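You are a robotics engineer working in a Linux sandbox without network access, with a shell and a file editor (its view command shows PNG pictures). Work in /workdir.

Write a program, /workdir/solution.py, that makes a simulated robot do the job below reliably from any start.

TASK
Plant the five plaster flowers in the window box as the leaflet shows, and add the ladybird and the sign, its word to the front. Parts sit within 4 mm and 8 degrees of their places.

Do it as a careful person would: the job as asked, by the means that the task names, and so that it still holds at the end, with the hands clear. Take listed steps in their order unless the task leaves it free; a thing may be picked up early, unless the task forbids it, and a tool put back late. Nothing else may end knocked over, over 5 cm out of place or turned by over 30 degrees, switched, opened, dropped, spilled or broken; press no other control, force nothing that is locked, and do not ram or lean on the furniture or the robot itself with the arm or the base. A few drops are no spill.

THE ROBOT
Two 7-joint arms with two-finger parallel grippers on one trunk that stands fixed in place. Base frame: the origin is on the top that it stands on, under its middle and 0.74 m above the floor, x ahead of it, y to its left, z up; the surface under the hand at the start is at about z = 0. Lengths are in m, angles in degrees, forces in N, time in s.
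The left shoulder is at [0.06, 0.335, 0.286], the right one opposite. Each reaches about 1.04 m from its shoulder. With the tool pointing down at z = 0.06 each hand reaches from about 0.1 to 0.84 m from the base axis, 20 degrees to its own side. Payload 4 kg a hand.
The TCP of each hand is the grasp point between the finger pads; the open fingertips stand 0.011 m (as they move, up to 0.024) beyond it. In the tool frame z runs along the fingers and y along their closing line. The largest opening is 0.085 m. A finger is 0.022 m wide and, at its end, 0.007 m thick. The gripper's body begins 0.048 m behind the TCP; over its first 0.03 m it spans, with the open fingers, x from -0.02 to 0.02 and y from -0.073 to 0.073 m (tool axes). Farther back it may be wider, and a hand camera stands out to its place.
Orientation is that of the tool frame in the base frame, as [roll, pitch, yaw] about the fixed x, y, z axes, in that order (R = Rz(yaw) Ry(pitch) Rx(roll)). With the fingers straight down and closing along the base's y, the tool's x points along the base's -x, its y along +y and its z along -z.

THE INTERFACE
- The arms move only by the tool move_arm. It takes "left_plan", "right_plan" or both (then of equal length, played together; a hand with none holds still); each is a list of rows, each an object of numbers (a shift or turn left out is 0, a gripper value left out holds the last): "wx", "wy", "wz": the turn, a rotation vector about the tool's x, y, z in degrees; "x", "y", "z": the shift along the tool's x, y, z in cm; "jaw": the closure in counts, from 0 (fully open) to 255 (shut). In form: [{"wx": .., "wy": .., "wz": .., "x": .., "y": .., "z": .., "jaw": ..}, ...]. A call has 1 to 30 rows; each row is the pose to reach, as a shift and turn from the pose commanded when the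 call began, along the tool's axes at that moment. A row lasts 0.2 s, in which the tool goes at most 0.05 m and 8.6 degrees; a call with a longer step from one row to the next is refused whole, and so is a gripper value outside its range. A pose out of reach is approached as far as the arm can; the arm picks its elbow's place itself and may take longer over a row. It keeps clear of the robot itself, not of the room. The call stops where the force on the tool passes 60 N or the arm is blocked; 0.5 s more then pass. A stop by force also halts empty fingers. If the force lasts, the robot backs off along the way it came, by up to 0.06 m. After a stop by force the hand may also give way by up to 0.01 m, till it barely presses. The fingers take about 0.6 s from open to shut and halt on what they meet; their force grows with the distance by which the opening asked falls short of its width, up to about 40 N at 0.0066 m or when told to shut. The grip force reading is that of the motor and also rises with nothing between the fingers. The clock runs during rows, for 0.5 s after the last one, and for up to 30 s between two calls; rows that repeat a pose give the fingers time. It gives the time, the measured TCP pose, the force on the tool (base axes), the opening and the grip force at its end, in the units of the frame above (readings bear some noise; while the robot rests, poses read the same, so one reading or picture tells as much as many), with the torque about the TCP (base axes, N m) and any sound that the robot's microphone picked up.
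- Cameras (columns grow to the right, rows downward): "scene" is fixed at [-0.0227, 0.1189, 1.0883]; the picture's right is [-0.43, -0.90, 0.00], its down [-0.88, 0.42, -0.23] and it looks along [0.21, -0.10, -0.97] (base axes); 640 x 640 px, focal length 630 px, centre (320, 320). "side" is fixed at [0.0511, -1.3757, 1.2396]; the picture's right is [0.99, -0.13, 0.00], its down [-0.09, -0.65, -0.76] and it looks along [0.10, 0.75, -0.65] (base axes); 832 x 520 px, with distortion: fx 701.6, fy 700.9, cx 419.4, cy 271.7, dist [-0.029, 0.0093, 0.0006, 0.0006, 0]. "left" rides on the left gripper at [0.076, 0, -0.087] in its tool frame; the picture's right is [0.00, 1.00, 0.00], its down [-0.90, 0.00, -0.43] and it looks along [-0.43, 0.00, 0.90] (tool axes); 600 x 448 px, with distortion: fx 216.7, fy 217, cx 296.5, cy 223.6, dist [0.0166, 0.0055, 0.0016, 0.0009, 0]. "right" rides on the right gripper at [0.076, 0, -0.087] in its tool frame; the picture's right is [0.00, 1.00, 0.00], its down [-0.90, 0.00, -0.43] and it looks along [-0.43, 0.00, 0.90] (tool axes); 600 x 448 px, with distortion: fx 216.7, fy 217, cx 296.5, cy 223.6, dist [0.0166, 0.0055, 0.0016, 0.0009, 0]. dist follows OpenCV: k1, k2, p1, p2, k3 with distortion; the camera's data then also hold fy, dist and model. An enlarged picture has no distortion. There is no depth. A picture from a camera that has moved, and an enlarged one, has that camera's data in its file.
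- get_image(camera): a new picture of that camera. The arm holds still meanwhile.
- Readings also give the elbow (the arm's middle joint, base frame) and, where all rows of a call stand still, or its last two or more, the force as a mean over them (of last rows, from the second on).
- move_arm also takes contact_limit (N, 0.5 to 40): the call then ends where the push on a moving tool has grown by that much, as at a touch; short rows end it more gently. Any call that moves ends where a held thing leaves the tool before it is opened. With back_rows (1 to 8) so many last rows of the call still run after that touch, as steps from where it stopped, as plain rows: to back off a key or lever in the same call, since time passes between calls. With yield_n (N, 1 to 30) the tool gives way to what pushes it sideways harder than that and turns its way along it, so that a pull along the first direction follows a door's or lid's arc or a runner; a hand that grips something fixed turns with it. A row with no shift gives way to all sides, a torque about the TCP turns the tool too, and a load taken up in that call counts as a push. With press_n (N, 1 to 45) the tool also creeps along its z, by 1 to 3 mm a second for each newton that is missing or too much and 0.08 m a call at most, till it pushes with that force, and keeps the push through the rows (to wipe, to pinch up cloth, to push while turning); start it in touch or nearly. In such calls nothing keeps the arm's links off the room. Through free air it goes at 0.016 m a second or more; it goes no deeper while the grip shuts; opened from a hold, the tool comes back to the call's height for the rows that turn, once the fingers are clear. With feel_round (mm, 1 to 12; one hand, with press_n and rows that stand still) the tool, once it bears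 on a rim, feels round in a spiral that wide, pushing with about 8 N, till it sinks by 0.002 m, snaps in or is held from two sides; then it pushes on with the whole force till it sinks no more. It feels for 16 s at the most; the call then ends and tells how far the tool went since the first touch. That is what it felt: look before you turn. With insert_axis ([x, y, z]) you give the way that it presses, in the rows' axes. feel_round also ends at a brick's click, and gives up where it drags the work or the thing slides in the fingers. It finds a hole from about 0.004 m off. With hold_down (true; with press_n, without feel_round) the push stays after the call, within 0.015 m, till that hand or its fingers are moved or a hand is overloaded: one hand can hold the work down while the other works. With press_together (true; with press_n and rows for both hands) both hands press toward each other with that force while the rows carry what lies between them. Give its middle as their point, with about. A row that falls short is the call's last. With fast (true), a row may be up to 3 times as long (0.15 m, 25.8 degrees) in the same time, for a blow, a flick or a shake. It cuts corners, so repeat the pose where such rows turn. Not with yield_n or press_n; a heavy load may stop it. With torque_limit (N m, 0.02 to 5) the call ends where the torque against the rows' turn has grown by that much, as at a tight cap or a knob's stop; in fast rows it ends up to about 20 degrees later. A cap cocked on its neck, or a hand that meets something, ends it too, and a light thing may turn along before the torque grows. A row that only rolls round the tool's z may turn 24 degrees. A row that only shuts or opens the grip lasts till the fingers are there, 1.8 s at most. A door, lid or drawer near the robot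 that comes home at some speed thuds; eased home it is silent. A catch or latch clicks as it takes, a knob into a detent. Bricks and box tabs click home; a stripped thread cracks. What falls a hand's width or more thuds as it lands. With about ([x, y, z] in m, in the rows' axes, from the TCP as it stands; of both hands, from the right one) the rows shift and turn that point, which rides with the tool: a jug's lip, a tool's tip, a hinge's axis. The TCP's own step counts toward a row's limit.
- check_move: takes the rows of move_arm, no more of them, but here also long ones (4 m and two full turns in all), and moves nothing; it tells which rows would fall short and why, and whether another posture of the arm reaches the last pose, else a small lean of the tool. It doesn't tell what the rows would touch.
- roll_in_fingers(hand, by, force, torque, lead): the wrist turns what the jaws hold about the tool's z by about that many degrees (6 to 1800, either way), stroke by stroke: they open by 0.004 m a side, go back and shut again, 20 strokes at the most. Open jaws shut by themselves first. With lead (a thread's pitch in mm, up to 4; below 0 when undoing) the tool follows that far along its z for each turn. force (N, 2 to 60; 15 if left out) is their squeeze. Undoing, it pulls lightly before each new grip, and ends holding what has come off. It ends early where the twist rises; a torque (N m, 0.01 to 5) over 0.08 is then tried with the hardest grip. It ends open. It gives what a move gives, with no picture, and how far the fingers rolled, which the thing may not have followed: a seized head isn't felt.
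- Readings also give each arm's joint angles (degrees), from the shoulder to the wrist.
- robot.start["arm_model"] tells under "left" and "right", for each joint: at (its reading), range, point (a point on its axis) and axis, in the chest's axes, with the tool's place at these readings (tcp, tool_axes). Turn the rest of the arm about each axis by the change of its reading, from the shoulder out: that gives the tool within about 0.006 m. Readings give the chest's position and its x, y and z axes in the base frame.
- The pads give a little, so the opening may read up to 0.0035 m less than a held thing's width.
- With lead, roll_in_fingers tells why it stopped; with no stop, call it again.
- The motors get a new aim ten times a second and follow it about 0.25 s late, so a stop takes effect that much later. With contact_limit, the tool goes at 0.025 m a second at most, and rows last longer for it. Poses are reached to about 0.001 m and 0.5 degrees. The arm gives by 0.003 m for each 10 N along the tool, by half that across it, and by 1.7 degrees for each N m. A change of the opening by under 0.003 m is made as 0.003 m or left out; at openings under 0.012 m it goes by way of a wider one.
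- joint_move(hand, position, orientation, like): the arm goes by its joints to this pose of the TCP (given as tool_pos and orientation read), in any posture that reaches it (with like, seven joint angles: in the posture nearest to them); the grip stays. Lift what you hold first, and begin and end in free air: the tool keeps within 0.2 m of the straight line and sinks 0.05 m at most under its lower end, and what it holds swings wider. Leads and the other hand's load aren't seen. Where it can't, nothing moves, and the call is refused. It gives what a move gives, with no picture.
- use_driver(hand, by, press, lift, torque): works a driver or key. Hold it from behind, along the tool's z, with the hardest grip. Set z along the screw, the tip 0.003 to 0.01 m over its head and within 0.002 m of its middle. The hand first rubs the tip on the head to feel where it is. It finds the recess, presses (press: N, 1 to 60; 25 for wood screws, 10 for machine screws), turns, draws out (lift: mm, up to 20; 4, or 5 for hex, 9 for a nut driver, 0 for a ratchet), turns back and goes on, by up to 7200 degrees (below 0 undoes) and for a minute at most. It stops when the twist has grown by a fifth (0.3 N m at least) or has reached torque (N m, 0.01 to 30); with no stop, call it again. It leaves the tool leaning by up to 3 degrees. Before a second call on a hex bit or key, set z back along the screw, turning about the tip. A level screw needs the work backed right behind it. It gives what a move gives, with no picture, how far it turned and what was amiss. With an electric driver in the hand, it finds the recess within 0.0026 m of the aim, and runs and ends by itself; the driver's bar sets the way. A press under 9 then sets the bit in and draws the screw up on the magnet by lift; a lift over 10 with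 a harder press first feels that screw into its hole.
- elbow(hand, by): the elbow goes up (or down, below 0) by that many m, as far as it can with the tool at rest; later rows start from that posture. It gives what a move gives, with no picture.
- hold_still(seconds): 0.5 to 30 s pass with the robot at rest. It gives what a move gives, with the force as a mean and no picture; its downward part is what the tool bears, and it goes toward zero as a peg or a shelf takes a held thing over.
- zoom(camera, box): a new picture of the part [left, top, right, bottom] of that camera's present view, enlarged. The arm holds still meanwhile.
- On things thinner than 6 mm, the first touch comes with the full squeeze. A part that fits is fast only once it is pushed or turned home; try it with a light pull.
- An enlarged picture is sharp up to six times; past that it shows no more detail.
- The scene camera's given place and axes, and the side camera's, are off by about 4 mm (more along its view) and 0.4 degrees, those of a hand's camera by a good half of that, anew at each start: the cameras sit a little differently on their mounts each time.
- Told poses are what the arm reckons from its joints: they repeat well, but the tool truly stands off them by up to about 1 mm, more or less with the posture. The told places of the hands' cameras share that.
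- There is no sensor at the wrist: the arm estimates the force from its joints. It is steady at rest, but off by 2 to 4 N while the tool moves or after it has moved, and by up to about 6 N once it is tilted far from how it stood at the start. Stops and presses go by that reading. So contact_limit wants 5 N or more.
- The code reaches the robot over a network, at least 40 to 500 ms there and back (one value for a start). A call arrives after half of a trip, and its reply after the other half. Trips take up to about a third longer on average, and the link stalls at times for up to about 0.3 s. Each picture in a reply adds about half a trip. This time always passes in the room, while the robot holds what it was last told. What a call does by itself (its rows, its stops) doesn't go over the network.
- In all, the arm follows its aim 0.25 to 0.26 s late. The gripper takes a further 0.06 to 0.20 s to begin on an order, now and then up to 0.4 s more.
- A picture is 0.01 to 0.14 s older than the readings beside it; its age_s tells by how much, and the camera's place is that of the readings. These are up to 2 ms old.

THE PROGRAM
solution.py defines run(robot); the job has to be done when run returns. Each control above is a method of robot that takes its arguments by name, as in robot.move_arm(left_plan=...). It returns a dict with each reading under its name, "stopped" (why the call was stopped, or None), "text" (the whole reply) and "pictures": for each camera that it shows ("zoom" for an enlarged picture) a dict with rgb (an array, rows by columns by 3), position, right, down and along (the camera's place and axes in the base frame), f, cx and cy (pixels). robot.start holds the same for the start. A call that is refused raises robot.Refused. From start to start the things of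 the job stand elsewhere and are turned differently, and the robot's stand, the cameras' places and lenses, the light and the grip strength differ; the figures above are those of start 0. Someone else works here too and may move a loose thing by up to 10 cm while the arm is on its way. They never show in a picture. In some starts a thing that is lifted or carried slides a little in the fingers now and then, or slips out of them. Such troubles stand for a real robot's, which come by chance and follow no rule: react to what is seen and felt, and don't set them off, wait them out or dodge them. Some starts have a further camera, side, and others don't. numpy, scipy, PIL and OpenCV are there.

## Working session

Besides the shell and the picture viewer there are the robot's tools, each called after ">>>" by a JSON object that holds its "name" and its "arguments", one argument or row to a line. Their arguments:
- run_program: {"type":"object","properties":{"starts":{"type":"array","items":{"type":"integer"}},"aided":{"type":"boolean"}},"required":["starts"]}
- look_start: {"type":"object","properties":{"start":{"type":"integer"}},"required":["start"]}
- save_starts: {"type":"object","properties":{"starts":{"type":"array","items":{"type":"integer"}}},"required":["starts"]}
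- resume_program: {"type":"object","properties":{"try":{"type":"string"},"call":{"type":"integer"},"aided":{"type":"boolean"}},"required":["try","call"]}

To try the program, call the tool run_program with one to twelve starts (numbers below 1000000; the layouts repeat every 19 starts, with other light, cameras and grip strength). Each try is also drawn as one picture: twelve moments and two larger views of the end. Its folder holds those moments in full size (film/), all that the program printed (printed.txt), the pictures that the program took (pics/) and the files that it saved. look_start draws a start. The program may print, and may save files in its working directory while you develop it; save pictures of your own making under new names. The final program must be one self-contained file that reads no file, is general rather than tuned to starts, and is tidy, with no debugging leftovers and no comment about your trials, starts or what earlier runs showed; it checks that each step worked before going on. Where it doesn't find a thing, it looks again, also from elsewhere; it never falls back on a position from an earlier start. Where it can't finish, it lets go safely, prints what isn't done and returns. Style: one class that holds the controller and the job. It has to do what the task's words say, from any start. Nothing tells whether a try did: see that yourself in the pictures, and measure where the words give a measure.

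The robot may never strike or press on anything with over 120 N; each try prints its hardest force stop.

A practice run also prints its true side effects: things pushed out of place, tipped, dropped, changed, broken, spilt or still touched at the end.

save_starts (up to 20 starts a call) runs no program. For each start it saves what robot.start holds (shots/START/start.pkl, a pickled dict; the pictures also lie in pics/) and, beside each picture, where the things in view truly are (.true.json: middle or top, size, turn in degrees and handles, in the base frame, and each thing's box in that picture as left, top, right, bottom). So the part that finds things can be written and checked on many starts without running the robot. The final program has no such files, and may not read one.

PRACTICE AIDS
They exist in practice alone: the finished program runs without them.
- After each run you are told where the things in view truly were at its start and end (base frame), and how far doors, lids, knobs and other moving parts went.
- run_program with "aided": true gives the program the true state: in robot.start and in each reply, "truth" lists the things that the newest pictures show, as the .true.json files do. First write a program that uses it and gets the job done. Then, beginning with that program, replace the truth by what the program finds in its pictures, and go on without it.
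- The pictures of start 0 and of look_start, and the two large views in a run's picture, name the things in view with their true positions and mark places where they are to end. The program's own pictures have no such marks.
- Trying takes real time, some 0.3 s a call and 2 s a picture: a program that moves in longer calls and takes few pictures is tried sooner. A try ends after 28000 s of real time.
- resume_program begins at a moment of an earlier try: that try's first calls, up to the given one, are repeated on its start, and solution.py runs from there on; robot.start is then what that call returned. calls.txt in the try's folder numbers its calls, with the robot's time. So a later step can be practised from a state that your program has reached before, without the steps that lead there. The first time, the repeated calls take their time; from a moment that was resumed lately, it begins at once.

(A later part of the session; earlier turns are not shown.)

>>> {"name": "run_program", "arguments": {
  "starts": [52,75,81,82,83,84,85,86,87,88,89,90]
}}

```text
start 52: the program ran to its end; ended at 847 s after 417 calls; force stops 0; side effects: none; picture: runs/033_start52/film.png
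truly, at the start (base frame, m): plaster planter middle [0.294, 0.152, 0.023], turned -87.0 degrees; short stem middle [0.289, 0.505, 0.052], turned -116.0 degrees; leaf pair middle [0.051, 0.459, 0.007], turned 165.0 degrees; yellow daisy head middle [0.066, 0.136, 0.011], turned -48.0 degrees; medium stem middle [0.359, 0.431, 0.065], turned -116.0 degrees; leaf pair middle [0.076, -0.068, 0.007], turned 132.0 degrees; purple bud head middle [0.422, 0.081, 0.012], turned -83.0 degrees; long stem middle [0.39, 0.494, 0.078], turned -116.0 degrees; leaf pair middle [0.174, 0.299, 0.007], turned -63.0 degrees; red rose head middle [0.429, 0.014, 0.012], turned 44.0 degrees; medium stem middle [0.345, 0.516, 0.065], turned -116.0 degrees; leaf pair middle [0.404, 0.228, 0.007], turned -65.0 degrees; blue star flower head middle [0.123, 0.015, 0.011], turned -146.0 degrees; short stem middle [0.314, 0.453, 0.052], turned -116.0 degrees; leaf pair middle [0.421, -0.077, 0.007], turned 150.0 degrees; pink daisy head middle [0.042, 0.226, 0.011], turned 140.0 degrees
truly, at the end (base frame, m): plaster planter middle [0.294, 0.152, 0.023], turned -87.0 degrees; short stem middle [0.309, 0.273, 0.06], turned -148.0 degrees; leaf pair middle [0.309, 0.272, 0.075], turned -52.0 degrees; yellow daisy head middle [0.309, 0.273, 0.104], turned -27.0 degrees; medium stem middle [0.313, 0.213, 0.073], turned -131.0 degrees; leaf pair middle [0.312, 0.213, 0.075], turned 128.0 degrees; purple bud head middle [0.312, 0.215, 0.131], turned -87.0 degrees; long stem middle [0.316, 0.153, 0.086], turned -132.0 degrees; leaf pair middle [0.323, 0.033, 0.075], turned -52.0 degrees; red rose head middle [0.318, 0.154, 0.157], turned -87.0 degrees; medium stem middle [0.319, 0.093, 0.073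], turned 152.0 degrees; leaf pair middle [0.318, 0.094, 0.075], turned -52.0 degrees; blue star flower head middle [0.317, 0.092, 0.13], turned 129.0 degrees; short stem middle [0.323, 0.033, 0.06], turned -148.0 degrees; leaf pair middle [0.316, 0.154, 0.075], turned 128.0 degrees; pink daisy head middle [0.322, 0.033, 0.104], turned 93.0 degrees
248 499s leaf pair: the fingers did not get hold of it
250 501s leaf pair: it is not where it was
417 847s The window box is planted.

start 75: the program ran to its end; ended at 720 s after 377 calls; force stops 0; side effects: none; picture: runs/033_start75/film.png
truly, at the start (base frame, m): plaster planter middle [0.35, 0.048, 0.023], turned -92.0 degrees; short stem middle [0.318, 0.331, 0.052], turned -66.0 degrees; leaf pair middle [0.121, 0.184, 0.007], turned 170.0 degrees; yellow daisy head middle [0.218, -0.13, 0.011], turned 158.0 degrees; medium stem middle [0.419, 0.337, 0.065], turned -66.0 degrees; leaf pair middle [0.16, -0.069, 0.007], turned -171.0 degrees; purple bud head middle [0.464, -0.134, 0.012], turned 54.0 degrees; long stem middle [0.391, 0.401, 0.078], turned -66.0 degrees; leaf pair middle [0.374, -0.153, 0.007], turned 108.0 degrees; red rose head middle [0.437, -0.296, 0.012], turned -122.0 degrees; medium stem middle [0.345, 0.381, 0.065], turned -66.0 degrees; leaf pair middle [0.374, -0.321, 0.007], turned 86.0 degrees; blue star flower head middle [0.121, -0.23, 0.011], turned 27.0 degrees; short stem middle [0.373, 0.317, 0.052], turned -66.0 degrees; leaf pair middle [0.238, -0.023, 0.007], turned -119.0 degrees; pink daisy head middle [0.227, 0.113, 0.011], turned 63.0 degrees
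truly, at the end (base frame, m): plaster planter middle [0.35, 0.048, 0.023], turned -92.0 degrees; short stem middle [0.367, -0.072, 0.06], turned -153.0 degrees; leaf pair middle [0.37, -0.012, 0.075], turned 122.0 degrees; yellow daisy head middle [0.377, 0.167, 0.104], turned -153.0 degrees; medium stem middle [0.375, 0.107, 0.073], turned -123.0 degrees; leaf pair middle [0.373, 0.047, 0.075], turned 119.0 degrees; purple bud head middle [0.374, 0.109, 0.131], turned -92.0 degrees; long stem middle [0.372, 0.048, 0.086], turned -93.0 degrees; leaf pair middle [0.375, 0.107, 0.075], turned 123.0 degrees; red rose head middle [0.375, 0.049, 0.157], turned -93.0 degrees; medium stem middle [0.37, -0.012, 0.073], turned -106.0 degrees; leaf pair middle [0.378, 0.167, 0.075], turned 122.0 degrees; blue star flower head middle [0.369, -0.011, 0.13], turned 52.0 degrees; short stem middle [0.377, 0.167, 0.06], turned -107.0 degrees; leaf pair middle [0.368, -0.072, 0.075], turned 122.0 degrees; pink daisy head middle [0.368, -0.072, 0.104], turned -33.0 degrees
377 720s The window box is planted.

start 81: the program ran to its end; ended at 891 s after 419 calls; force stops 0; side effects: none; picture: runs/033_start81/film.png
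truly, at the start (base frame, m): plaster planter middle [0.242, 0.005, 0.023], turned -88.0 degrees; short stem middle [0.234, 0.281, 0.052], turned -79.0 degrees; leaf pair middle [-0.026, 0.167, 0.007], turned -93.0 degrees; yellow daisy head middle [0.141, -0.204, 0.011], turned 104.0 degrees; medium stem middle [0.334, 0.265, 0.065], turned -79.0 degrees; leaf pair middle [0.383, 0.121, 0.007], turned 8.0 degrees; purple bud head middle [0.371, -0.007, 0.012], turned -142.0 degrees; long stem middle [0.32, 0.334, 0.078], turned -79.0 degrees; leaf pair middle [0.044, -0.219, 0.007], turned -172.0 degrees; red rose head middle [0.32, -0.413, 0.012], turned 133.0 degrees; medium stem middle [0.271, 0.324, 0.065], turned -79.0 degrees; leaf pair middle [0.376, -0.286, 0.007], turned -42.0 degrees; blue star flower head middle [0.04, -0.126, 0.011], turned -133.0 degrees; short stem middle [0.285, 0.256, 0.052], turned -79.0 degrees; leaf pair middle [0.383, -0.133, 0.007], turned 139.0 degrees; pink daisy head middle [0.256, -0.331, 0.011], turned -168.0 degrees
truly, at the end (base frame, m): plaster planter middle [0.242, 0.005, 0.023], turned -88.0 degrees; short stem middle [0.269, -0.114, 0.06], turned 4.0 degrees; leaf pair middle [0.266, -0.053, 0.075], turned 126.0 degrees; yellow daisy head middle [0.259, 0.126, 0.104], turned 152.0 degrees; medium stem middle [0.261, 0.066, 0.073], turned -118.0 degrees; leaf pair middle [0.264, 0.006, 0.075], turned -52.0 degrees; purple bud head middle [0.26, 0.068, 0.131], turned -88.0 degrees; long stem middle [0.264, 0.006, 0.086], turned 154.0 degrees; leaf pair middle [0.269, -0.114, 0.075], turned -53.0 degrees; red rose head middle [0.266, 0.008, 0.157], turned -87.0 degrees; medium stem middle [0.266, -0.054,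 0.073], turned -163.0 degrees; leaf pair middle [0.261, 0.066, 0.075], turned 127.0 degrees; blue star flower head middle [0.268, -0.053, 0.13], turned -88.0 degrees; short stem middle [0.259, 0.126, 0.06], turned 30.0 degrees; leaf pair middle [0.259, 0.126, 0.075], turned -52.0 degrees; pink daisy head middle [0.268, -0.114, 0.104], turned -148.0 degrees
188 402s leaf pair: the fingers did not get hold of it
192 418s leaf pair: it is not where it was
220 462s leaf pair: it does not sit right
309 670s leaf pair: it has to come in otherwise than was thought
419 891s The window box is planted.

start 82: the program ran to its end; ended at 863 s after 387 calls; force stops 0; side effects: none; picture: runs/033_start82/film.png
truly, at the start (base frame, m): plaster planter middle [0.365, 0.036, 0.023], turned -91.0 degrees; short stem middle [0.32, 0.322, 0.052], turned -79.0 degrees; leaf pair middle [0.48, 0.028, 0.007], turned 19.0 degrees; yellow daisy head middle [0.155, 0.036, 0.011], turned -17.0 degrees; medium stem middle [0.42, 0.305, 0.065], turned -79.0 degrees; leaf pair middle [0.474, 0.133, 0.007], turned 165.0 degrees; purple bud head middle [0.408, -0.195, 0.012], turned 173.0 degrees; long stem middle [0.407, 0.374, 0.078], turned -79.0 degrees; leaf pair middle [0.233, -0.259, 0.007], turned 31.0 degrees; red rose head middle [0.22, -0.178, 0.012], turned 139.0 degrees; medium stem middle [0.358, 0.365, 0.065], turned -79.0 degrees; leaf pair middle [0.165, -0.077, 0.007], turned -128.0 degrees; blue star flower head middle [0.471, -0.317, 0.011], turned 57.0 degrees; short stem middle [0.371, 0.296, 0.052], turned -79.0 degrees; leaf pair middle [0.164, 0.153, 0.007], turned -32.0 degrees; pink daisy head middle [0.586, -0.283, 0.011], turned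 -94.0 degrees
truly, at the end (base frame, m): plaster planter middle [0.365, 0.036, 0.023], turned -91.0 degrees; short stem middle [0.386, -0.084, 0.06], turned -151.0 degrees; leaf pair middle [0.39, 0.155, 0.075], turned -56.0 degrees; yellow daisy head middle [0.39, 0.156, 0.104], turned -91.0 degrees; medium stem middle [0.388, 0.096, 0.073], turned -149.0 degrees; leaf pair middle [0.386, -0.084, 0.075], turned 124.0 degrees; purple bud head middle [0.387, 0.098, 0.131], turned -91.0 degrees; long stem middle [0.388, 0.036, 0.086], turned -88.0 degrees; leaf pair middle [0.388, 0.096, 0.075], turned 124.0 degrees; red rose head middle [0.39, 0.036, 0.157], turned -90.0 degrees; medium stem middle [0.387, -0.024, 0.073], turned -90.0 degrees; leaf pair middle [0.388, 0.035, 0.075], turned -57.0 degrees; blue star flower head middle [0.385, -0.025, 0.13], turned 125.0 degrees; short stem middle [0.389, 0.156, 0.06], turned -120.0 degrees; leaf pair middle [0.387, -0.024, 0.075], turned -56.0 degrees; pink daisy head middle [0.386, -0.083, 0.104], turned -91.0 degrees
92 221s long stem: it did not go in
273 618s leaf pair: it has to come in otherwise than was thought
338 753s purple bud: it has to come in otherwise than was thought
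387 863s The window box is planted.

start 83: the program ran to its end; ended at 856 s after 398 calls; force stops 0; side effects: none; picture: runs/033_start83/film.png
truly, at the start (base frame, m): plaster planter middle [0.312, 0.049, 0.023], turned 87.0 degrees; short stem middle [0.312, 0.307, 0.052], turned -90.0 degrees; leaf pair middle [0.202, 0.043, 0.007], turned 151.0 degrees; yellow daisy head middle [0.07, -0.206, 0.011], turned -61.0 degrees; medium stem middle [0.407, 0.273, 0.065], turned -90.0 degrees; leaf pair middle [0.122, 0.212, 0.007], turned 15.0 degrees; purple bud head middle [0.484, -0.126, 0.012], turned 57.0 degrees; long stem middle [0.407, 0.343, 0.078], turned -90.0 degrees; leaf pair middle [0.4, -0.235, 0.007], turned 145.0 degrees; red rose head middle [0.204, -0.269, 0.012], turned -99.0 degrees; medium stem middle [0.357, 0.342, 0.065], turned -90.0 degrees; leaf pair middle [0.47, -0.001, 0.007], turned 9.0 degrees; blue star flower head middle [0.477, -0.282, 0.011], turned 135.0 degrees; short stem middle [0.357, 0.272, 0.052], turned -90.0 degrees; leaf pair middle [0.474, -0.225, 0.007], turned 174.0 degrees; pink daisy head middle [0.326, -0.194, 0.011], turned -48.0 degrees
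truly, at the end (base frame, m): plaster planter middle [0.312, 0.049, 0.023], turned 87.0 degrees; short stem middle [0.295, 0.17, 0.06], turned -109.0 degrees; leaf pair middle [0.292, 0.11, 0.075], turned -58.0 degrees; yellow daisy head middle [0.285, -0.07, 0.104], turned 87.0 degrees; medium stem middle [0.287, -0.01, 0.073], turned -167.0 degrees; leaf pair middle [0.284, -0.07, 0.075], turned 122.0 degrees; purple bud head middle [0.289, -0.012, 0.131], turned 88.0 degrees; long stem middle [0.29, 0.05, 0.086], turned -93.0 degrees; leaf pair middle [0.288, -0.01, 0.075], turned 123.0 degrees; red rose head middle [0.289, 0.049, 0.157], turned 88.0 degrees; medium stem middle [0.292, 0.11, 0.073], turned -107.0 degrees; leaf pair middle [0.29, 0.05, 0.075], turned 123.0 degrees; blue star flower head middle [0.291, 0.108, 0.13], turned 158.0 degrees; short stem middle [0.285, -0.07, 0.06], turned -167.0 degrees; leaf pair middle [0.296, 0.17, 0.075], turned -58.0 degrees; pink daisy head middle [0.296, 0.17, 0.104], turned -32.0 degrees
190 400s leaf pair: it does not sit right
259 556s leaf pair: it has to come in otherwise than was thought
398 856s The window box is planted.

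start 84: the program ran to its end; ended at 718 s after 393 calls; force stops 0; side effects: none; picture: runs/033_start84/film.png
truly, at the start (base frame, m): plaster planter middle [0.315, -0.052, 0.023], turned -91.0 degrees; short stem middle [0.297, 0.209, 0.052], turned -96.0 degrees; leaf pair middle [0.127, 0.064, 0.007], turned 130.0 degrees; yellow daisy head middle [0.263, -0.381, 0.011], turned 14.0 degrees; medium stem middle [0.387, 0.164, 0.065], turned -96.0 degrees; leaf pair middle [0.089, -0.09, 0.007], turned 88.0 degrees; purple bud head middle [0.185, -0.395, 0.012], turned 37.0 degrees; long stem middle [0.395, 0.233, 0.078], turned -96.0 degrees; leaf pair middle [0.44, -0.07, 0.007], turned -135.0 degrees; red rose head middle [0.346, -0.427, 0.012], turned -125.0 degrees; medium stem middle [0.345, 0.239, 0.065], turned -96.0 degrees; leaf pair middle [0.309, -0.277, 0.007], turned -173.0 degrees; blue star flower head middle [0.415, -0.276, 0.011], turned -119.0 degrees; short stem middle [0.338, 0.169, 0.052], turned -96.0 degrees; leaf pair middle [0.207, -0.207, 0.007], turned -49.0 degrees; pink daisy head middle [0.472, -0.362, 0.011], turned 116.0 degrees
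truly, at the end (base frame, m): plaster planter middle [0.315, -0.052, 0.023], turned -91.0 degrees; short stem middle [0.334, -0.172, 0.06], turned -138.0 degrees; leaf pair middle [0.34, 0.068, 0.075], turned 122.0 degrees; yellow daisy head middle [0.34, 0.067, 0.104], turned 29.0 degrees; medium stem middle [0.338, 0.008, 0.073], turned -62.0 degrees; leaf pair middle [0.338, 0.008, 0.075], turned 124.0 degrees; purple bud head middle [0.337, 0.009, 0.131], turned -92.0 degrees; long stem middle [0.337, -0.052, 0.086], turned -108.0 degrees; leaf pair middle [0.336, -0.052, 0.075], turned 124.0 degrees; red rose head middle [0.339, -0.051, 0.157], turned -91.0 degrees; medium stem middle [0.336, -0.112, 0.073], turned -107.0 degrees; leaf pair middle [0.334, -0.172, 0.075], turned 123.0 degrees; blue star flower head middle [0.338, -0.113, 0.13], turned -91.0 degrees; short stem middle [0.34, 0.068, 0.06], turned -91.0 degrees; leaf pair middle [0.336, -0.112, 0.075], turned 124.0 degrees; pink daisy head middle [0.335, -0.172, 0.104], turned 149.0 degrees
201 361s leaf pair: the fingers did not get hold of it
205 367s leaf pair: it is not where it was
393 718s The window box is planted.

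start 85: the program ran to its end; ended at 853 s after 440 calls; force stops 0; side effects: none; picture: runs/033_start85/film.png
truly, at the start (base frame, m): plaster planter middle [0.299, 0.092, 0.023], turned -89.0 degrees; short stem middle [0.306, 0.352, 0.052], turned -77.0 degrees; leaf pair middle [0.168, 0.298, 0.007], turned -103.0 degrees; yellow daisy head middle [0.256, -0.107, 0.011], turned -67.0 degrees; medium stem middle [0.407, 0.339, 0.065], turned -77.0 degrees; leaf pair middle [0.421, 0.144, 0.007], turned -172.0 degrees; purple bud head middle [0.392, -0.275, 0.012], turned -126.0 degrees; long stem middle [0.391, 0.407, 0.078], turned -77.0 degrees; leaf pair middle [0.302, -0.178, 0.007], turned 39.0 degrees; red rose head middle [0.133, 0.007, 0.012], turned -65.0 degrees; medium stem middle [0.342, 0.396, 0.065], turned -77.0 degrees; leaf pair middle [0.147, 0.126, 0.007], turned -121.0 degrees; blue star flower head middle [0.375, -0.192, 0.011], turned 172.0 degrees; short stem middle [0.358, 0.328, 0.052], turned -77.0 degrees; leaf pair middle [0.112, -0.131, 0.007], turned 104.0 degrees; pink daisy head middle [0.417, -0.019, 0.011], turned 118.0 degrees
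truly, at the end (base frame, m): plaster planter middle [0.299, 0.092, 0.023], turned -89.0 degrees; short stem middle [0.324, -0.028, 0.06], turned -113.0 degrees; leaf pair middle [0.324, -0.028, 0.075], turned 126.0 degrees; yellow daisy head middle [0.318, 0.212, 0.104], turned -29.0 degrees; medium stem middle [0.319, 0.152, 0.073], turned -103.0 degrees; leaf pair middle [0.318, 0.213, 0.075], turned -54.0 degrees; purple bud head middle [0.318, 0.154, 0.131], turned -89.0 degrees; long stem middle [0.321, 0.092, 0.086], turned -178.0 degrees; leaf pair middle [0.32, 0.152, 0.075], turned 127.0 degrees; red rose head middle [0.323, 0.094, 0.157], turned -88.0 degrees; medium stem middle [0.322, 0.033, 0.073], turned -102.0 degrees; leaf pair middle [0.322, 0.033, 0.075], turned -54.0 degrees; blue star flower head middle [0.323, 0.03, 0.13], turned -161.0 degrees; short stem middle [0.318, 0.212, 0.06], turned -118.0 degrees; leaf pair middle [0.321, 0.092, 0.075], turned 126.0 degrees; pink daisy head middle [0.324, -0.028, 0.104], turned 151.0 degrees
249 488s leaf pair: the fingers did not get hold of it
251 490s leaf pair: it is not where it was
287 570s leaf pair: it has to come in otherwise than was thought
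292 583s leaf pair: it has left the fingers
440 853s The window box is planted.

start 86: the program ran to its end; ended at 765 s after 375 calls; force stops 0; side effects: none; picture: runs/033_start86/film.png
truly, at the start (base frame, m): plaster planter middle [0.336, 0.082, 0.023], turned -83.0 degrees; short stem middle [0.362, 0.38, 0.052], turned -73.0 degrees; leaf pair middle [0.21, 0.025, 0.007], turned -92.0 degrees; yellow daisy head middle [0.183, -0.297, 0.011], turned -135.0 degrees; medium stem middle [0.464, 0.374, 0.065], turned -73.0 degrees; leaf pair middle [0.205, 0.313, 0.007], turned -112.0 degrees; purple bud head middle [0.452, -0.153, 0.012], turned 38.0 degrees; long stem middle [0.443, 0.441, 0.078], turned -73.0 degrees; leaf pair middle [0.139, 0.1, 0.007], turned 113.0 degrees; red rose head middle [0.382, -0.237, 0.012], turned 168.0 degrees; medium stem middle [0.395, 0.427, 0.065], turned -73.0 degrees; leaf pair middle [0.47, -0.015, 0.007], turned 39.0 degrees; blue star flower head middle [0.268, -0.287, 0.011], turned 5.0 degrees; short stem middle [0.416, 0.36, 0.052], turned -73.0 degrees; leaf pair middle [0.118, -0.072, 0.007], turned -25.0 degrees; pink daisy head middle [0.089, -0.165, 0.011], turned -14.0 degrees
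truly, at the end (base frame, m): plaster planter middle [0.336, 0.082, 0.023], turned -83.0 degrees; short stem middle [0.372, -0.034, 0.06], turned -127.0 degrees; leaf pair middle [0.358, 0.084, 0.075], turned 132.0 degrees; yellow daisy head middle [0.343, 0.204, 0.104], turned -83.0 degrees; medium stem middle [0.351, 0.144, 0.073], turned -115.0 degrees; leaf pair middle [0.372, -0.034, 0.075], turned 132.0 degrees; purple bud head middle [0.35, 0.145, 0.131], turned -84.0 degrees; long stem middle [0.358, 0.084, 0.086], turned -129.0 degrees; leaf pair middle [0.35, 0.144, 0.075], turned 132.0 degrees; red rose head middle [0.36, 0.085, 0.157], turned -82.0 degrees; medium stem middle [0.365, 0.025, 0.073], turned -113.0 degrees; leaf pair middle [0.343, 0.203, 0.075], turned 132.0 degrees; blue star flower head middle [0.363, 0.025, 0.13], turned 61.0 degrees; short stem middle [0.343, 0.203, 0.06], turned -83.0 degrees; leaf pair middle [0.365, 0.024, 0.075], turned -48.0 degrees; pink daisy head middle [0.372, -0.034, 0.104], turned 97.0 degrees
375 765s The window box is planted.

start 87: the program ran to its end; ended at 819 s after 378 calls; force stops 0; side effects: none; picture: runs/033_start87/film.png
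truly, at the start (base frame, m): plaster planter middle [0.33, 0.049, 0.023], turned -84.0 degrees; short stem middle [0.279, 0.321, 0.052], turned -97.0 degrees; leaf pair middle [0.092, 0.02, 0.007], turned -122.0 degrees; yellow daisy head middle [0.342, -0.262, 0.011], turned 170.0 degrees; medium stem middle [0.369, 0.274, 0.065], turned -97.0 degrees; leaf pair middle [0.487, 0.082, 0.007], turned 30.0 degrees; purple bud head middle [0.403, -0.171, 0.012], turned 88.0 degrees; long stem middle [0.378, 0.344, 0.078], turned -97.0 degrees; leaf pair middle [0.102, 0.127, 0.007], turned 103.0 degrees; red rose head middle [0.222, -0.187, 0.012], turned 163.0 degrees; medium stem middle [0.328, 0.35, 0.065], turned -97.0 degrees; leaf pair middle [0.063, -0.122, 0.007], turned 73.0 degrees; blue star flower head middle [0.255, -0.276, 0.011], turned -91.0 degrees; short stem middle [0.319, 0.28, 0.052], turned -97.0 degrees; leaf pair middle [0.553, -0.222, 0.007], turned -24.0 degrees; pink daisy head middle [0.169, 0.058, 0.011], turned 41.0 degrees
truly, at the end (base frame, m): plaster planter middle [0.33, 0.049, 0.023], turned -84.0 degrees; short stem middle [0.365, -0.068, 0.06], turned 142.0 degrees; leaf pair middle [0.365, -0.068, 0.075], turned 132.0 degrees; yellow daisy head middle [0.338, 0.171, 0.104], turned 157.0 degrees; medium stem middle [0.345, 0.111, 0.073], turned -174.0 degrees; leaf pair middle [0.358, -0.008, 0.075], turned -49.0 degrees; purple bud head middle [0.343, 0.112, 0.131], turned -84.0 degrees; long stem middle [0.351, 0.051, 0.086], turned -98.0 degrees; leaf pair middle [0.345, 0.111, 0.075], turned 131.0 degrees; red rose head middle [0.353, 0.052, 0.157], turned -83.0 degrees; medium stem middle [0.358, -0.008, 0.073],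 turned -149.0 degrees; leaf pair middle [0.352, 0.05, 0.075], turned 131.0 degrees; blue star flower head middle [0.36, -0.008, 0.13], turned -84.0 degrees; short stem middle [0.338, 0.17, 0.06], turned -143.0 degrees; leaf pair middle [0.338, 0.171, 0.075], turned 130.0 degrees; pink daisy head middle [0.365, -0.068, 0.104], turned 36.0 degrees
378 819s The window box is planted.

start 88: the program ran to its end; ended at 795 s after 412 calls; force stops 0; side effects: none; picture: runs/033_start88/film.png
truly, at the start (base frame, m): plaster planter middle [0.331, 0.018, 0.023], turned -90.0 degrees; short stem middle [0.313, 0.296, 0.052], turned -87.0 degrees; leaf pair middle [0.098, -0.049, 0.007], turned 64.0 degrees; yellow daisy head middle [0.137, -0.237, 0.011], turned -179.0 degrees; medium stem middle [0.41, 0.266, 0.065], turned -87.0 degrees; leaf pair middle [0.209, -0.162, 0.007], turned -155.0 degrees; purple bud head middle [0.353, -0.212, 0.012], turned 171.0 degrees; long stem middle [0.405, 0.336, 0.078], turned -87.0 degrees; leaf pair middle [0.146, 0.024, 0.007], turned -90.0 degrees; red rose head middle [0.606, -0.192, 0.012], turned 70.0 degrees; medium stem middle [0.355, 0.333, 0.065], turned -87.0 degrees; leaf pair middle [0.164, 0.157, 0.007], turned 11.0 degrees; blue star flower head middle [0.219, -0.321, 0.011], turned 24.0 degrees; short stem middle [0.36, 0.263, 0.052], turned -87.0 degrees; leaf pair middle [0.478, -0.317, 0.007], turned 115.0 degrees; pink daisy head middle [0.556, -0.324, 0.011], turned 172.0 degrees
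truly, at the end (base frame, m): plaster planter middle [0.331, 0.018, 0.023], turned -90.0 degrees; short stem middle [0.354, -0.102, 0.06], turned -133.0 degrees; leaf pair middle [0.354, -0.101, 0.075], turned 125.0 degrees; yellow daisy head middle [0.353, 0.138, 0.104], turned -150.0 degrees; medium stem middle [0.352, 0.078, 0.073], turned -104.0 degrees; leaf pair middle [0.352, 0.018, 0.075], turned -55.0 degrees; purple bud head middle [0.351, 0.079, 0.131], turned -90.0 degrees; long stem middle [0.353, 0.018, 0.086], turned -179.0 degrees; leaf pair middle [0.352, 0.138, 0.075], turned -55.0 degrees; red rose head middle [0.355, 0.019, 0.157], turned -90.0 degrees; medium stem middle [0.353, -0.042, 0.073], turned -165.0 degrees; leaf pair middle [0.353, -0.042, 0.075], turned -56.0 degrees; blue star flower head middle [0.353, -0.04, 0.13], turned -18.0 degrees; short stem middle [0.352, 0.138, 0.06], turned -89.0 degrees; leaf pair middle [0.353, 0.078, 0.075], turned 125.0 degrees; pink daisy head middle [0.354, -0.102, 0.104], turned -150.0 degrees
52 128s ladybird: it did not go in
235 443s leaf pair: it has to come in otherwise than was thought
277 520s leaf pair: the fingers did not get hold of it
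281 534s leaf pair: it is not where it was
412 795s The window box is planted.

start 89: the program ran to its end; ended at 875 s after 405 calls; force stops 0; side effects: none; picture: runs/033_start89/film.png
truly, at the start (base frame, m): plaster planter middle [0.343, 0.041, 0.023], turned -88.0 degrees; short stem middle [0.278, 0.325, 0.052], turned -89.0 degrees; leaf pair middle [0.459, 0.12, 0.007], turned -133.0 degrees; yellow daisy head middle [0.079, -0.233, 0.011], turned 129.0 degrees; medium stem middle [0.374, 0.292, 0.065], turned -89.0 degrees; leaf pair middle [0.228, 0.198, 0.007], turned 132.0 degrees; purple bud head middle [0.406, -0.273, 0.012], turned -14.0 degrees; long stem middle [0.372, 0.362, 0.078], turned -89.0 degrees; leaf pair middle [0.487, 0.024, 0.007], turned 57.0 degrees; red rose head middle [0.129, -0.029, 0.012], turned 9.0 degrees; medium stem middle [0.322, 0.361, 0.065], turned -89.0 degrees; leaf pair middle [0.148, 0.083, 0.007], turned -173.0 degrees; blue star flower head middle [0.479, -0.069, 0.011], turned -137.0 degrees; short stem middle [0.324, 0.291, 0.052], turned -89.0 degrees; leaf pair middle [0.234, -0.204, 0.007], turned 100.0 degrees; pink daisy head middle [0.397, -0.338, 0.011], turned 94.0 degrees
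truly, at the end (base frame, m): plaster planter middle [0.343, 0.041, 0.023], turned -88.0 degrees; short stem middle [0.369, -0.079, 0.06], turned 165.0 degrees; leaf pair middle [0.363, 0.102, 0.075], turned 127.0 degrees; yellow daisy head middle [0.362, 0.161, 0.104], turned 152.0 degrees; medium stem middle [0.363, 0.102, 0.073], turned -159.0 degrees; leaf pair middle [0.362, 0.162, 0.075], turned 126.0 degrees; purple bud head middle [0.363, 0.104, 0.131], turned -89.0 degrees; long stem middle [0.365, 0.041, 0.086], turned -91.0 degrees; leaf pair middle [0.369, -0.078, 0.075], turned -53.0 degrees; red rose head middle [0.367, 0.042, 0.157], turned -88.0 degrees; medium stem middle [0.367, -0.018, 0.073], turned 167.0 degrees; leaf pair middle [0.367, -0.019, 0.075], turned 126.0 degrees; blue star flower head middle [0.368, -0.021, 0.13], turned -161.0 degrees; short stem middle [0.362, 0.161, 0.06], turned -135.0 degrees; leaf pair middle [0.365, 0.042, 0.075], turned 126.0 degrees; pink daisy head middle [0.369, -0.079, 0.104], turned 91.0 degrees
90 206s long stem: it did not go in
255 544s leaf pair: it does not sit right
286 614s leaf pair: it has to come in otherwise than was thought
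375 815s blue star: it did not go in
405 875s The window box is planted.

start 90: the program ran to its end; ended at 846 s after 408 calls; force stops 0; side effects: none; picture: runs/033_start90/film.png
truly, at the start (base frame, m): plaster planter middle [0.294, 0.152, 0.023], turned -87.0 degrees; short stem middle [0.289, 0.505, 0.052], turned -116.0 degrees; leaf pair middle [0.051, 0.459, 0.007], turned 165.0 degrees; yellow daisy head middle [0.066, 0.136, 0.011], turned -48.0 degrees; medium stem middle [0.359, 0.431, 0.065], turned -116.0 degrees; leaf pair middle [0.076, -0.068, 0.007], turned 132.0 degrees; purple bud head middle [0.421, 0.081, 0.012], turned -83.0 degrees; long stem middle [0.39, 0.494, 0.078], turned -116.0 degrees; leaf pair middle [0.174, 0.299, 0.007], turned -63.0 degrees; red rose head middle [0.429, 0.014, 0.012], turned 44.0 degrees; medium stem middle [0.345, 0.516, 0.065], turned -116.0 degrees; leaf pair middle [0.404, 0.228, 0.007], turned -65.0 degrees; blue star flower head middle [0.123, 0.015, 0.011], turned -146.0 degrees; short stem middle [0.314, 0.453, 0.052], turned -116.0 degrees; leaf pair middle [0.421, -0.077, 0.007], turned 150.0 degrees; pink daisy head middle [0.042, 0.226, 0.011], turned 140.0 degrees
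truly, at the end (base frame, m): plaster planter middle [0.294, 0.152, 0.023], turned -87.0 degrees; short stem middle [0.309, 0.273, 0.06], turned -132.0 degrees; leaf pair middle [0.323, 0.034, 0.075], turned -52.0 degrees; yellow daisy head middle [0.31, 0.273, 0.104], turned -87.0 degrees; medium stem middle [0.313, 0.213, 0.073], turned 169.0 degrees; leaf pair middle [0.319, 0.093, 0.075], turned 128.0 degrees; purple bud head middle [0.312, 0.215, 0.131], turned -87.0 degrees; long stem middle [0.316, 0.153, 0.086], turned -119.0 degrees; leaf pair middle [0.309, 0.273, 0.075], turned -51.0 degrees; red rose head middle [0.318, 0.154, 0.157], turned -87.0 degrees; medium stem middle [0.319, 0.093, 0.073], turned -117.0 degrees; leaf pair middle [0.313, 0.213, 0.075], turned -52.0 degrees; blue star flower head middle [0.318, 0.092, 0.13], turned 130.0 degrees; short stem middle [0.322, 0.034, 0.06], turned -162.0 degrees; leaf pair middle [0.316, 0.154, 0.075], turned 128.0 degrees; pink daisy head middle [0.323, 0.034, 0.104], turned 94.0 degrees
45 103s ladybird: the fingers did not get hold of it
49 113s ladybird: it is not where it was
246 511s leaf pair: it has to come in otherwise than was thought
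408 846s The window box is planted.
```

```bash
cd /workdir && cp -r src src_033 && python ck.py 033 && cat ck.py lg.sh
```

```text
033_start52 417  846.6 cpu 58
      248 499.1 ** leaf pair: the fingers did not get hold of it
      250 500.6 ** leaf pair: it is not where it was
033_start75 377  720.4 cpu 46
033_start81 419  891.0 cpu 60
      188 401.8 ** leaf pair: the fingers did not get hold of it
      192 418.1 ** leaf pair: it is not where it was
      220 462.5 ** leaf pair: it does not sit right
      309 669.9 ** leaf pair: it has to come in otherwise than was thought
033_start82 387  862.7 cpu 49
      92 220.7 ** long stem: it did not go in
      273 617.5 ** leaf pair: it has to come in otherwise than was thought
      338 752.6 ** purple bud: it has to come in otherwise than was thought
033_start83 398  855.6 cpu 50
      190 400.1 ** leaf pair: it does not sit right
      259 555.9 ** leaf pair: it has to come in otherwise than was thought
033_start84 393  718.1 cpu 49
      201 360.9 ** leaf pair: the fingers did not get hold of it
      205 366.8 ** leaf pair: it is not where it was
033_start85 440  853.0 cpu 60
      249 487.5 ** leaf pair: the fingers did not get hold of it
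      251 490.4 ** leaf pair: it is not where it was
      287 569.6 ** leaf pair: it has to come in otherwise than was thought
      292 582.6 ** leaf pair: it has left the fingers
033_start86 375  765.0 cpu 49
033_start87 378  818.9 cpu 47
033_start88 412  795.3 cpu 55
      52 128.3 ** ladybird: it did not go in
      235 442.9 ** leaf pair: it has to come in otherwise than was thought
      277 520.2 ** leaf pair: the fingers did not get hold of it
      281 534.4 ** leaf pair: it is not where it was
033_start89 405  874.6 cpu 51
      90 206.0 ** long stem: it did not go in
      255 544.2 ** leaf pair: it does not sit right
      286 613.9 ** leaf pair: it has to come in otherwise than was thought
      375 814.6 ** blue star: it did not go in
033_start90 408  846.2 cpu 70
      45 103.3 ** ladybird: the fingers did not get hold of it
      49 112.8 ** ladybird: it is not where it was
      246 511.3 ** leaf pair: it has to come in otherwise than was thought
# summary of a run's logs
import re,glob,sys,collections
for f in sorted(glob.glob(f'runs/{sys.argv[1]}_*/log.txt'),key=lambda f:int(re.search(r'start(\d+)',f)[1])):
    L=open(f).read().split('\n'); ev=[re.sub(r' +',' ',l).strip() for l in L if '**' in l or 'Error' in l]
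    print(f.split('/')[1],L[-2].strip()); [print('     ',e[:150]) for e in ev if 'is planted' not in e]
#!/bin/bash
# usage: lg.sh run [pattern]
f=$(ls -d /workdir/runs/$1*)/log.txt
if [ -z "$2" ]; then grep -E "=====|LOWER|\*\*|done|REFUSED|ROUND|Error|cpu" $f | sed 's/ q \[[^]]*\]//; s/  */ /g' | cut -c1-${W:-200}
else grep -E "$2" $f | sed 's/ q \[[^]]*\]//; s/  */ /g' | cut -c1-${W:-200}; fi
```

View /workdir/runs/033_start85/film.png

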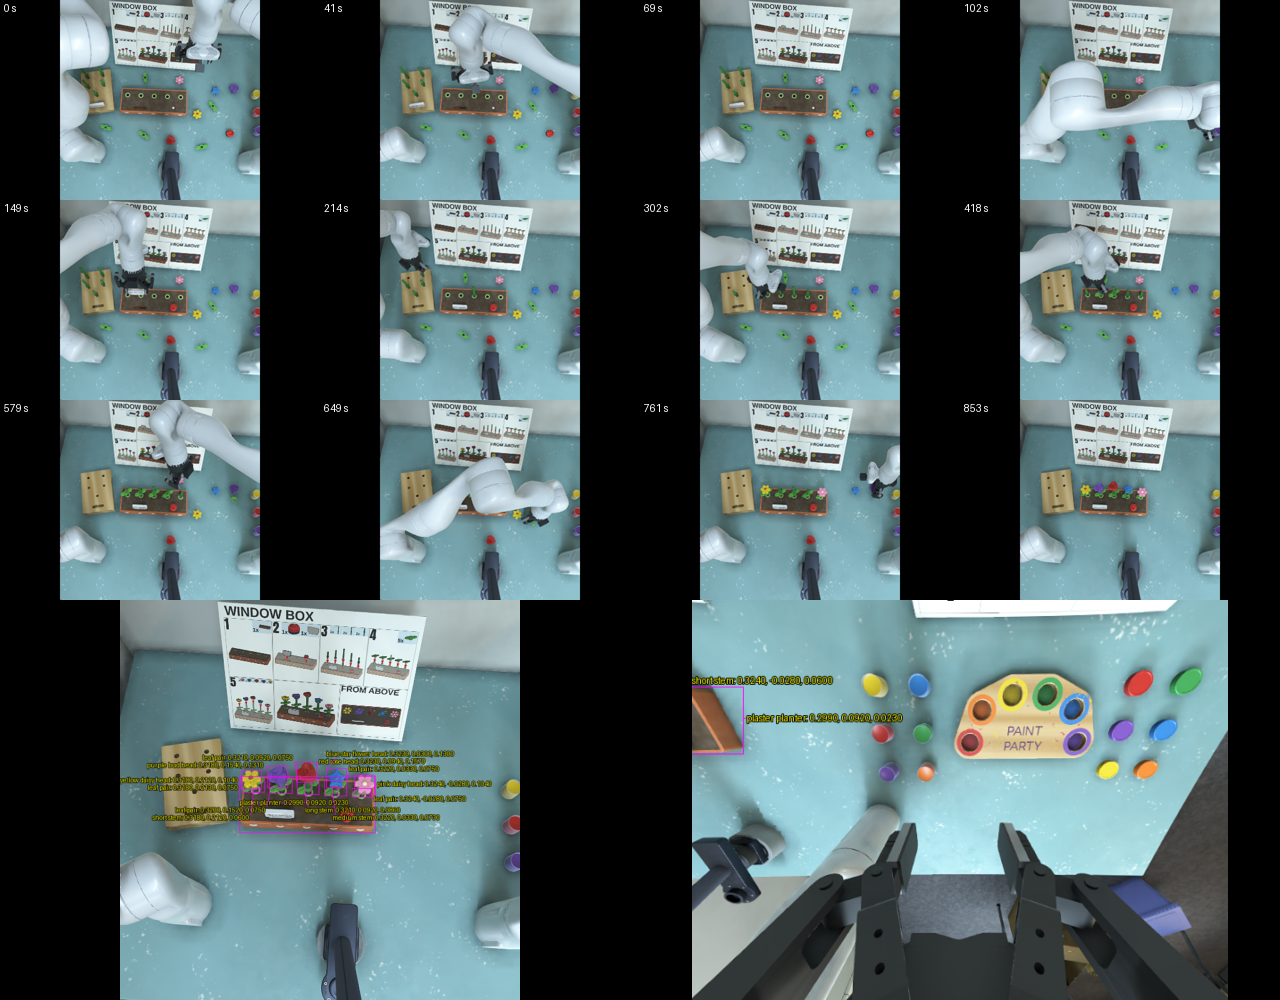

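```bash
cd /workdir && awk '$1>=272 && $1<=312' runs/033_start85/log.txt | sed 's/ q \[[^]]*\]//; s/  */ /g' | cut -c1-210
```

```text
 272 529.8 mv r [319.1 210.8 138.1] [-179.8, -14.7, 126.1] F [-2.0, -0.1, -3.1] w 35.2 0.0
 273 531.3 mv r [328.1 197.3 195.7] [-179.8, -14.7, 126.1] F [-0.9, -1.8, -0.7] w 35.2 0.1
 274 531.3 measure leaf pair True [317.9 212.3 68.1 y-53.7 lean0.2] (-0.2 0.5 0.0 | 0.0 0.0 -0.2) [1.0, 1.0, 1.0, 0.28]
 274 531.3 done leaf pair (0.8 1.0 -0.2 | -0.2 0.0 -0.2)
 274 531.3 ===== leaf pair x 120 cpu 38
 274 531.3 plan 4.03 ('right', '[168.4 297.3 24.4 y-13.3 lean15.0]', 'w 56 tight 0.00')
 275 533.1 mv r [327.9 197.6 210.4] [-179.8, -14.7, 126.1] F [-0.1, -1.4, -2.8] w 35.2 0.1
 276 541.9 jm r [184.1 293.2 214.7] [179.7, 15.1, -13.2] F [-3.8, -1.0, -0.9] w 35.2 0.0
 277 544.1 mv r [183.6 293.9 92.6] [-180.0, 15.0, -13.1] F [-2.0, -1.7, -1.1] w 35.2 0.1
 278 544.1 measure leaf pair True [167.5 297.7 -0.0 y76.8 lean0.0] (0.2 -0.4 0.0 | 0.0 0.0 0.0) [1.0, 1.0, 1.0, 0.31]
 279 546.1 jaw r [183.6 293.9 92.5] [-180.0, 15.0, -13.1] F [-2.0, -1.8, -1.2] w 70.0 0.0
 280 550.0 feel r [168.6 297.3 24.2] [-180.0, 15.0, -13.1] F [1.3, -1.7, 0.2] w 70.0 0.1
 281 551.0 jaw r [168.7 297.5 24.5] [-180.0, 15.0, -13.1] F [1.2, -1.8, 0.6] w 56.0 22.0
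 282 552.0 mv r [168.7 297.6 34.6] [-180.0, 15.0, -13.1] F [-2.2, -1.6, 0.2] w 56.0 22.9
 283 553.5 mv r [184.3 293.8 92.6] [-180.0, 15.0, -13.1] F [-0.3, -0.1, -1.2] w 56.0 22.0
 283 553.5 plan 1.26 ('right', '[322.2 -28.4 93.2 y-144.8 lean14.9]', 'w 56 tight 1.00')
 284 555.5 mv r [183.8 293.5 214. ] [-180.0, 15.0, -13.1] F [-1.4, -1.8, -1.3] w 56.0 22.0
 285 568.4 jm r [309.4 -37.1 214.2] [-179.9, 15.0, -144.9] F [-0.7, -0.8, 0.4] w 55.2 17.8
 286 569.6 mv r [309.4 -37.2 192. ] [-179.9, 15.0, -144.9] F [0.2, -1.4, 1.3] w 55.2 17.9
 287 569.6 loose leaf pair
 287 569.6 load (0.1 -0.6 0.1 | -0.1 -0.1 -10.3) tool axes (0.5 -0.4 -0.0 | -2.5 0.1 -10.0) [1.0, 1.0, 0.35, 1.0, 1.0, 1.0, 1.0]
 287 569.6 place [323.3 -28.1 68.7 y-53.5 lean0.2] planter [297.7 91.8 0.0 y-88.5 lean0.0] rel (0.7 -0.0 0.4 | -0.1 -0.2 0.0) [0.89, 0.89]
 287 569.6 ** leaf pair: it has to come in otherwise than was thought
 287 569.6 plan 2.12 ('right', '[324.5 -26.7 93.1 y46.8 lean15.0]', 'w 55 tight 1.95')
 288 571.3 mv r [309.3 -37.1 214.6] [-179.9, 15.0, -144.9] F [-0.1, -1.1, -2.0] w 55.2 17.5
 289 579.3 jm r [334.3 -15.9 213.5] [-179.9, 15.1, 55.4] F [-0.7, -1.7, -0.8] w 49.2 0.0 heard: thud, thud stopped (right hand): the held thing left the tool; the commanded pose is now the measured one
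 290 580.3 jaw r [334.2 -15.8 213.5] [-179.9, 15.1, 55.3] F [-0.7, -1.7, -0.7] w 44.0 0.1
 291 581.4 jaw r [334.2 -15.8 213.5] [-179.9, 15.1, 55.3] F [-0.7, -1.7, -0.8] w 39.2 0.0
 292 582.6 jaw r [334.2 -15.8 213.4] [-179.9, 15.1, 55.3] F [-0.7, -1.8, -0.7] w 69.2 0.1
 292 582.6 ** leaf pair: it has left the fingers
 294 582.6 measure leaf pair False [323.3 -28.1 68.7 y-53.5 lean0.2] (-0.0 -0.0 0.0 | -0.0 -0.0 0.0) [0.26, 0.15, 0.16, 0.19]
 295 582.6 scan right [] missing ['leaf pair']
 297 582.6 measure leaf pair False [323.3 -28.1 68.7 y-53.5 lean0.2] (-0.0 -0.0 0.0 | -0.0 -0.0 0.0) [0.14, 0.13, 0.13, 0.19]
 298 582.6 scan scene ['leaf pair[341.1 -330.9 13.0 y-64.3 lean0.0]'] missing []
 298 582.6 plan 39.12 ('left', '[337.9 -324.5 28.0 y-64.3 lean30.0]', 'w 21 tight 1.06')
 299 592.4 jm r [ 255.7 -530.4 360.3] [-179.8, 0.0, 0.0] F [1.2, -1.5, 0.4] w 69.2 0.1
 300 593.8 mv l [293.8 483.8 399.7] [-179.9, -0.1, -0.1] F [-0.5, 0.7, 0.2] w 35.2 0.1
 301 596.9 jm l [531.8 188.3 348.4] [-174.3, -14.0, -32.6] F [-0.5, 2.3, 0.4] w 35.2 0.1
 302 600.1 jm l [ 324.2 -297.6 274.8] [-180.0, -29.9, -64.4] F [0.1, 2.9, -1.6] w 35.2 0.1
 303 601.3 mv l [ 324.6 -297.1 235.1] [-180.0, -29.9, -64.4] F [0.3, 2.0, 0.6] w 35.2 0.1
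 304 603.8 mv l [ 324.9 -297.2 89.9] [-180.0, -29.9, -64.4] F [0.3, 1.1, 2.0] w 35.2 0.1
 305 603.8 measure leaf pair True [339.4 -329.7 13.0 y-64.3 lean0.0] (-1.9 1.0 -0.0 | -0.0 0.0 0.0) [0.25, 0.28, 1.0, 1.0, 1.0, 1.0, 1.0, 1.0]
 306 606.0 jaw l [ 324.9 -297.2 90. ] [-180.0, -29.9, -64.4] F [0.3, 1.0, 1.9] w 35.2 0.1
 307 609.8 feel l [ 336.1 -323.2 28.2] [-180.0, -29.9, -64.4] F [-0.9, 0.4, 1.8] w 35.2 0.0
 308 611.0 jaw l [ 336.1 -323.2 28.3] [-180.0, -29.9, -64.4] F [-0.9, 0.5, 2.0] w 20.8 21.5
 309 612.1 mv l [ 336.2 -322.4 38.2] [-180.0, -29.9, -64.4] F [0.2, 2.3, 0.7] w 20.8 21.9
 310 613.3 mv l [ 323.3 -296.2 90.2] [-180.0, -29.9, -64.4] F [1.9, 2.4, -1.2] w 20.8 21.6
 310 613.3 plan inf None
 310 613.3 plan 10.57 ('left', '[218.2 -189.5 37.7 y30.0 lean55.0]', 'w 21 tight 0.50')
 311 616.4 mv l [ 323.4 -296. 235.8] [-180.0, -29.9, -64.4] F [-0.8, 1.9, 0.7] w 20.8 21.5
 312 621.6 jm l [ 260.7 -164.8 224.4] [-179.6, 55.1, 30.3] F [-2.1, 1.2, 0.3] w 20.8 22.1
```

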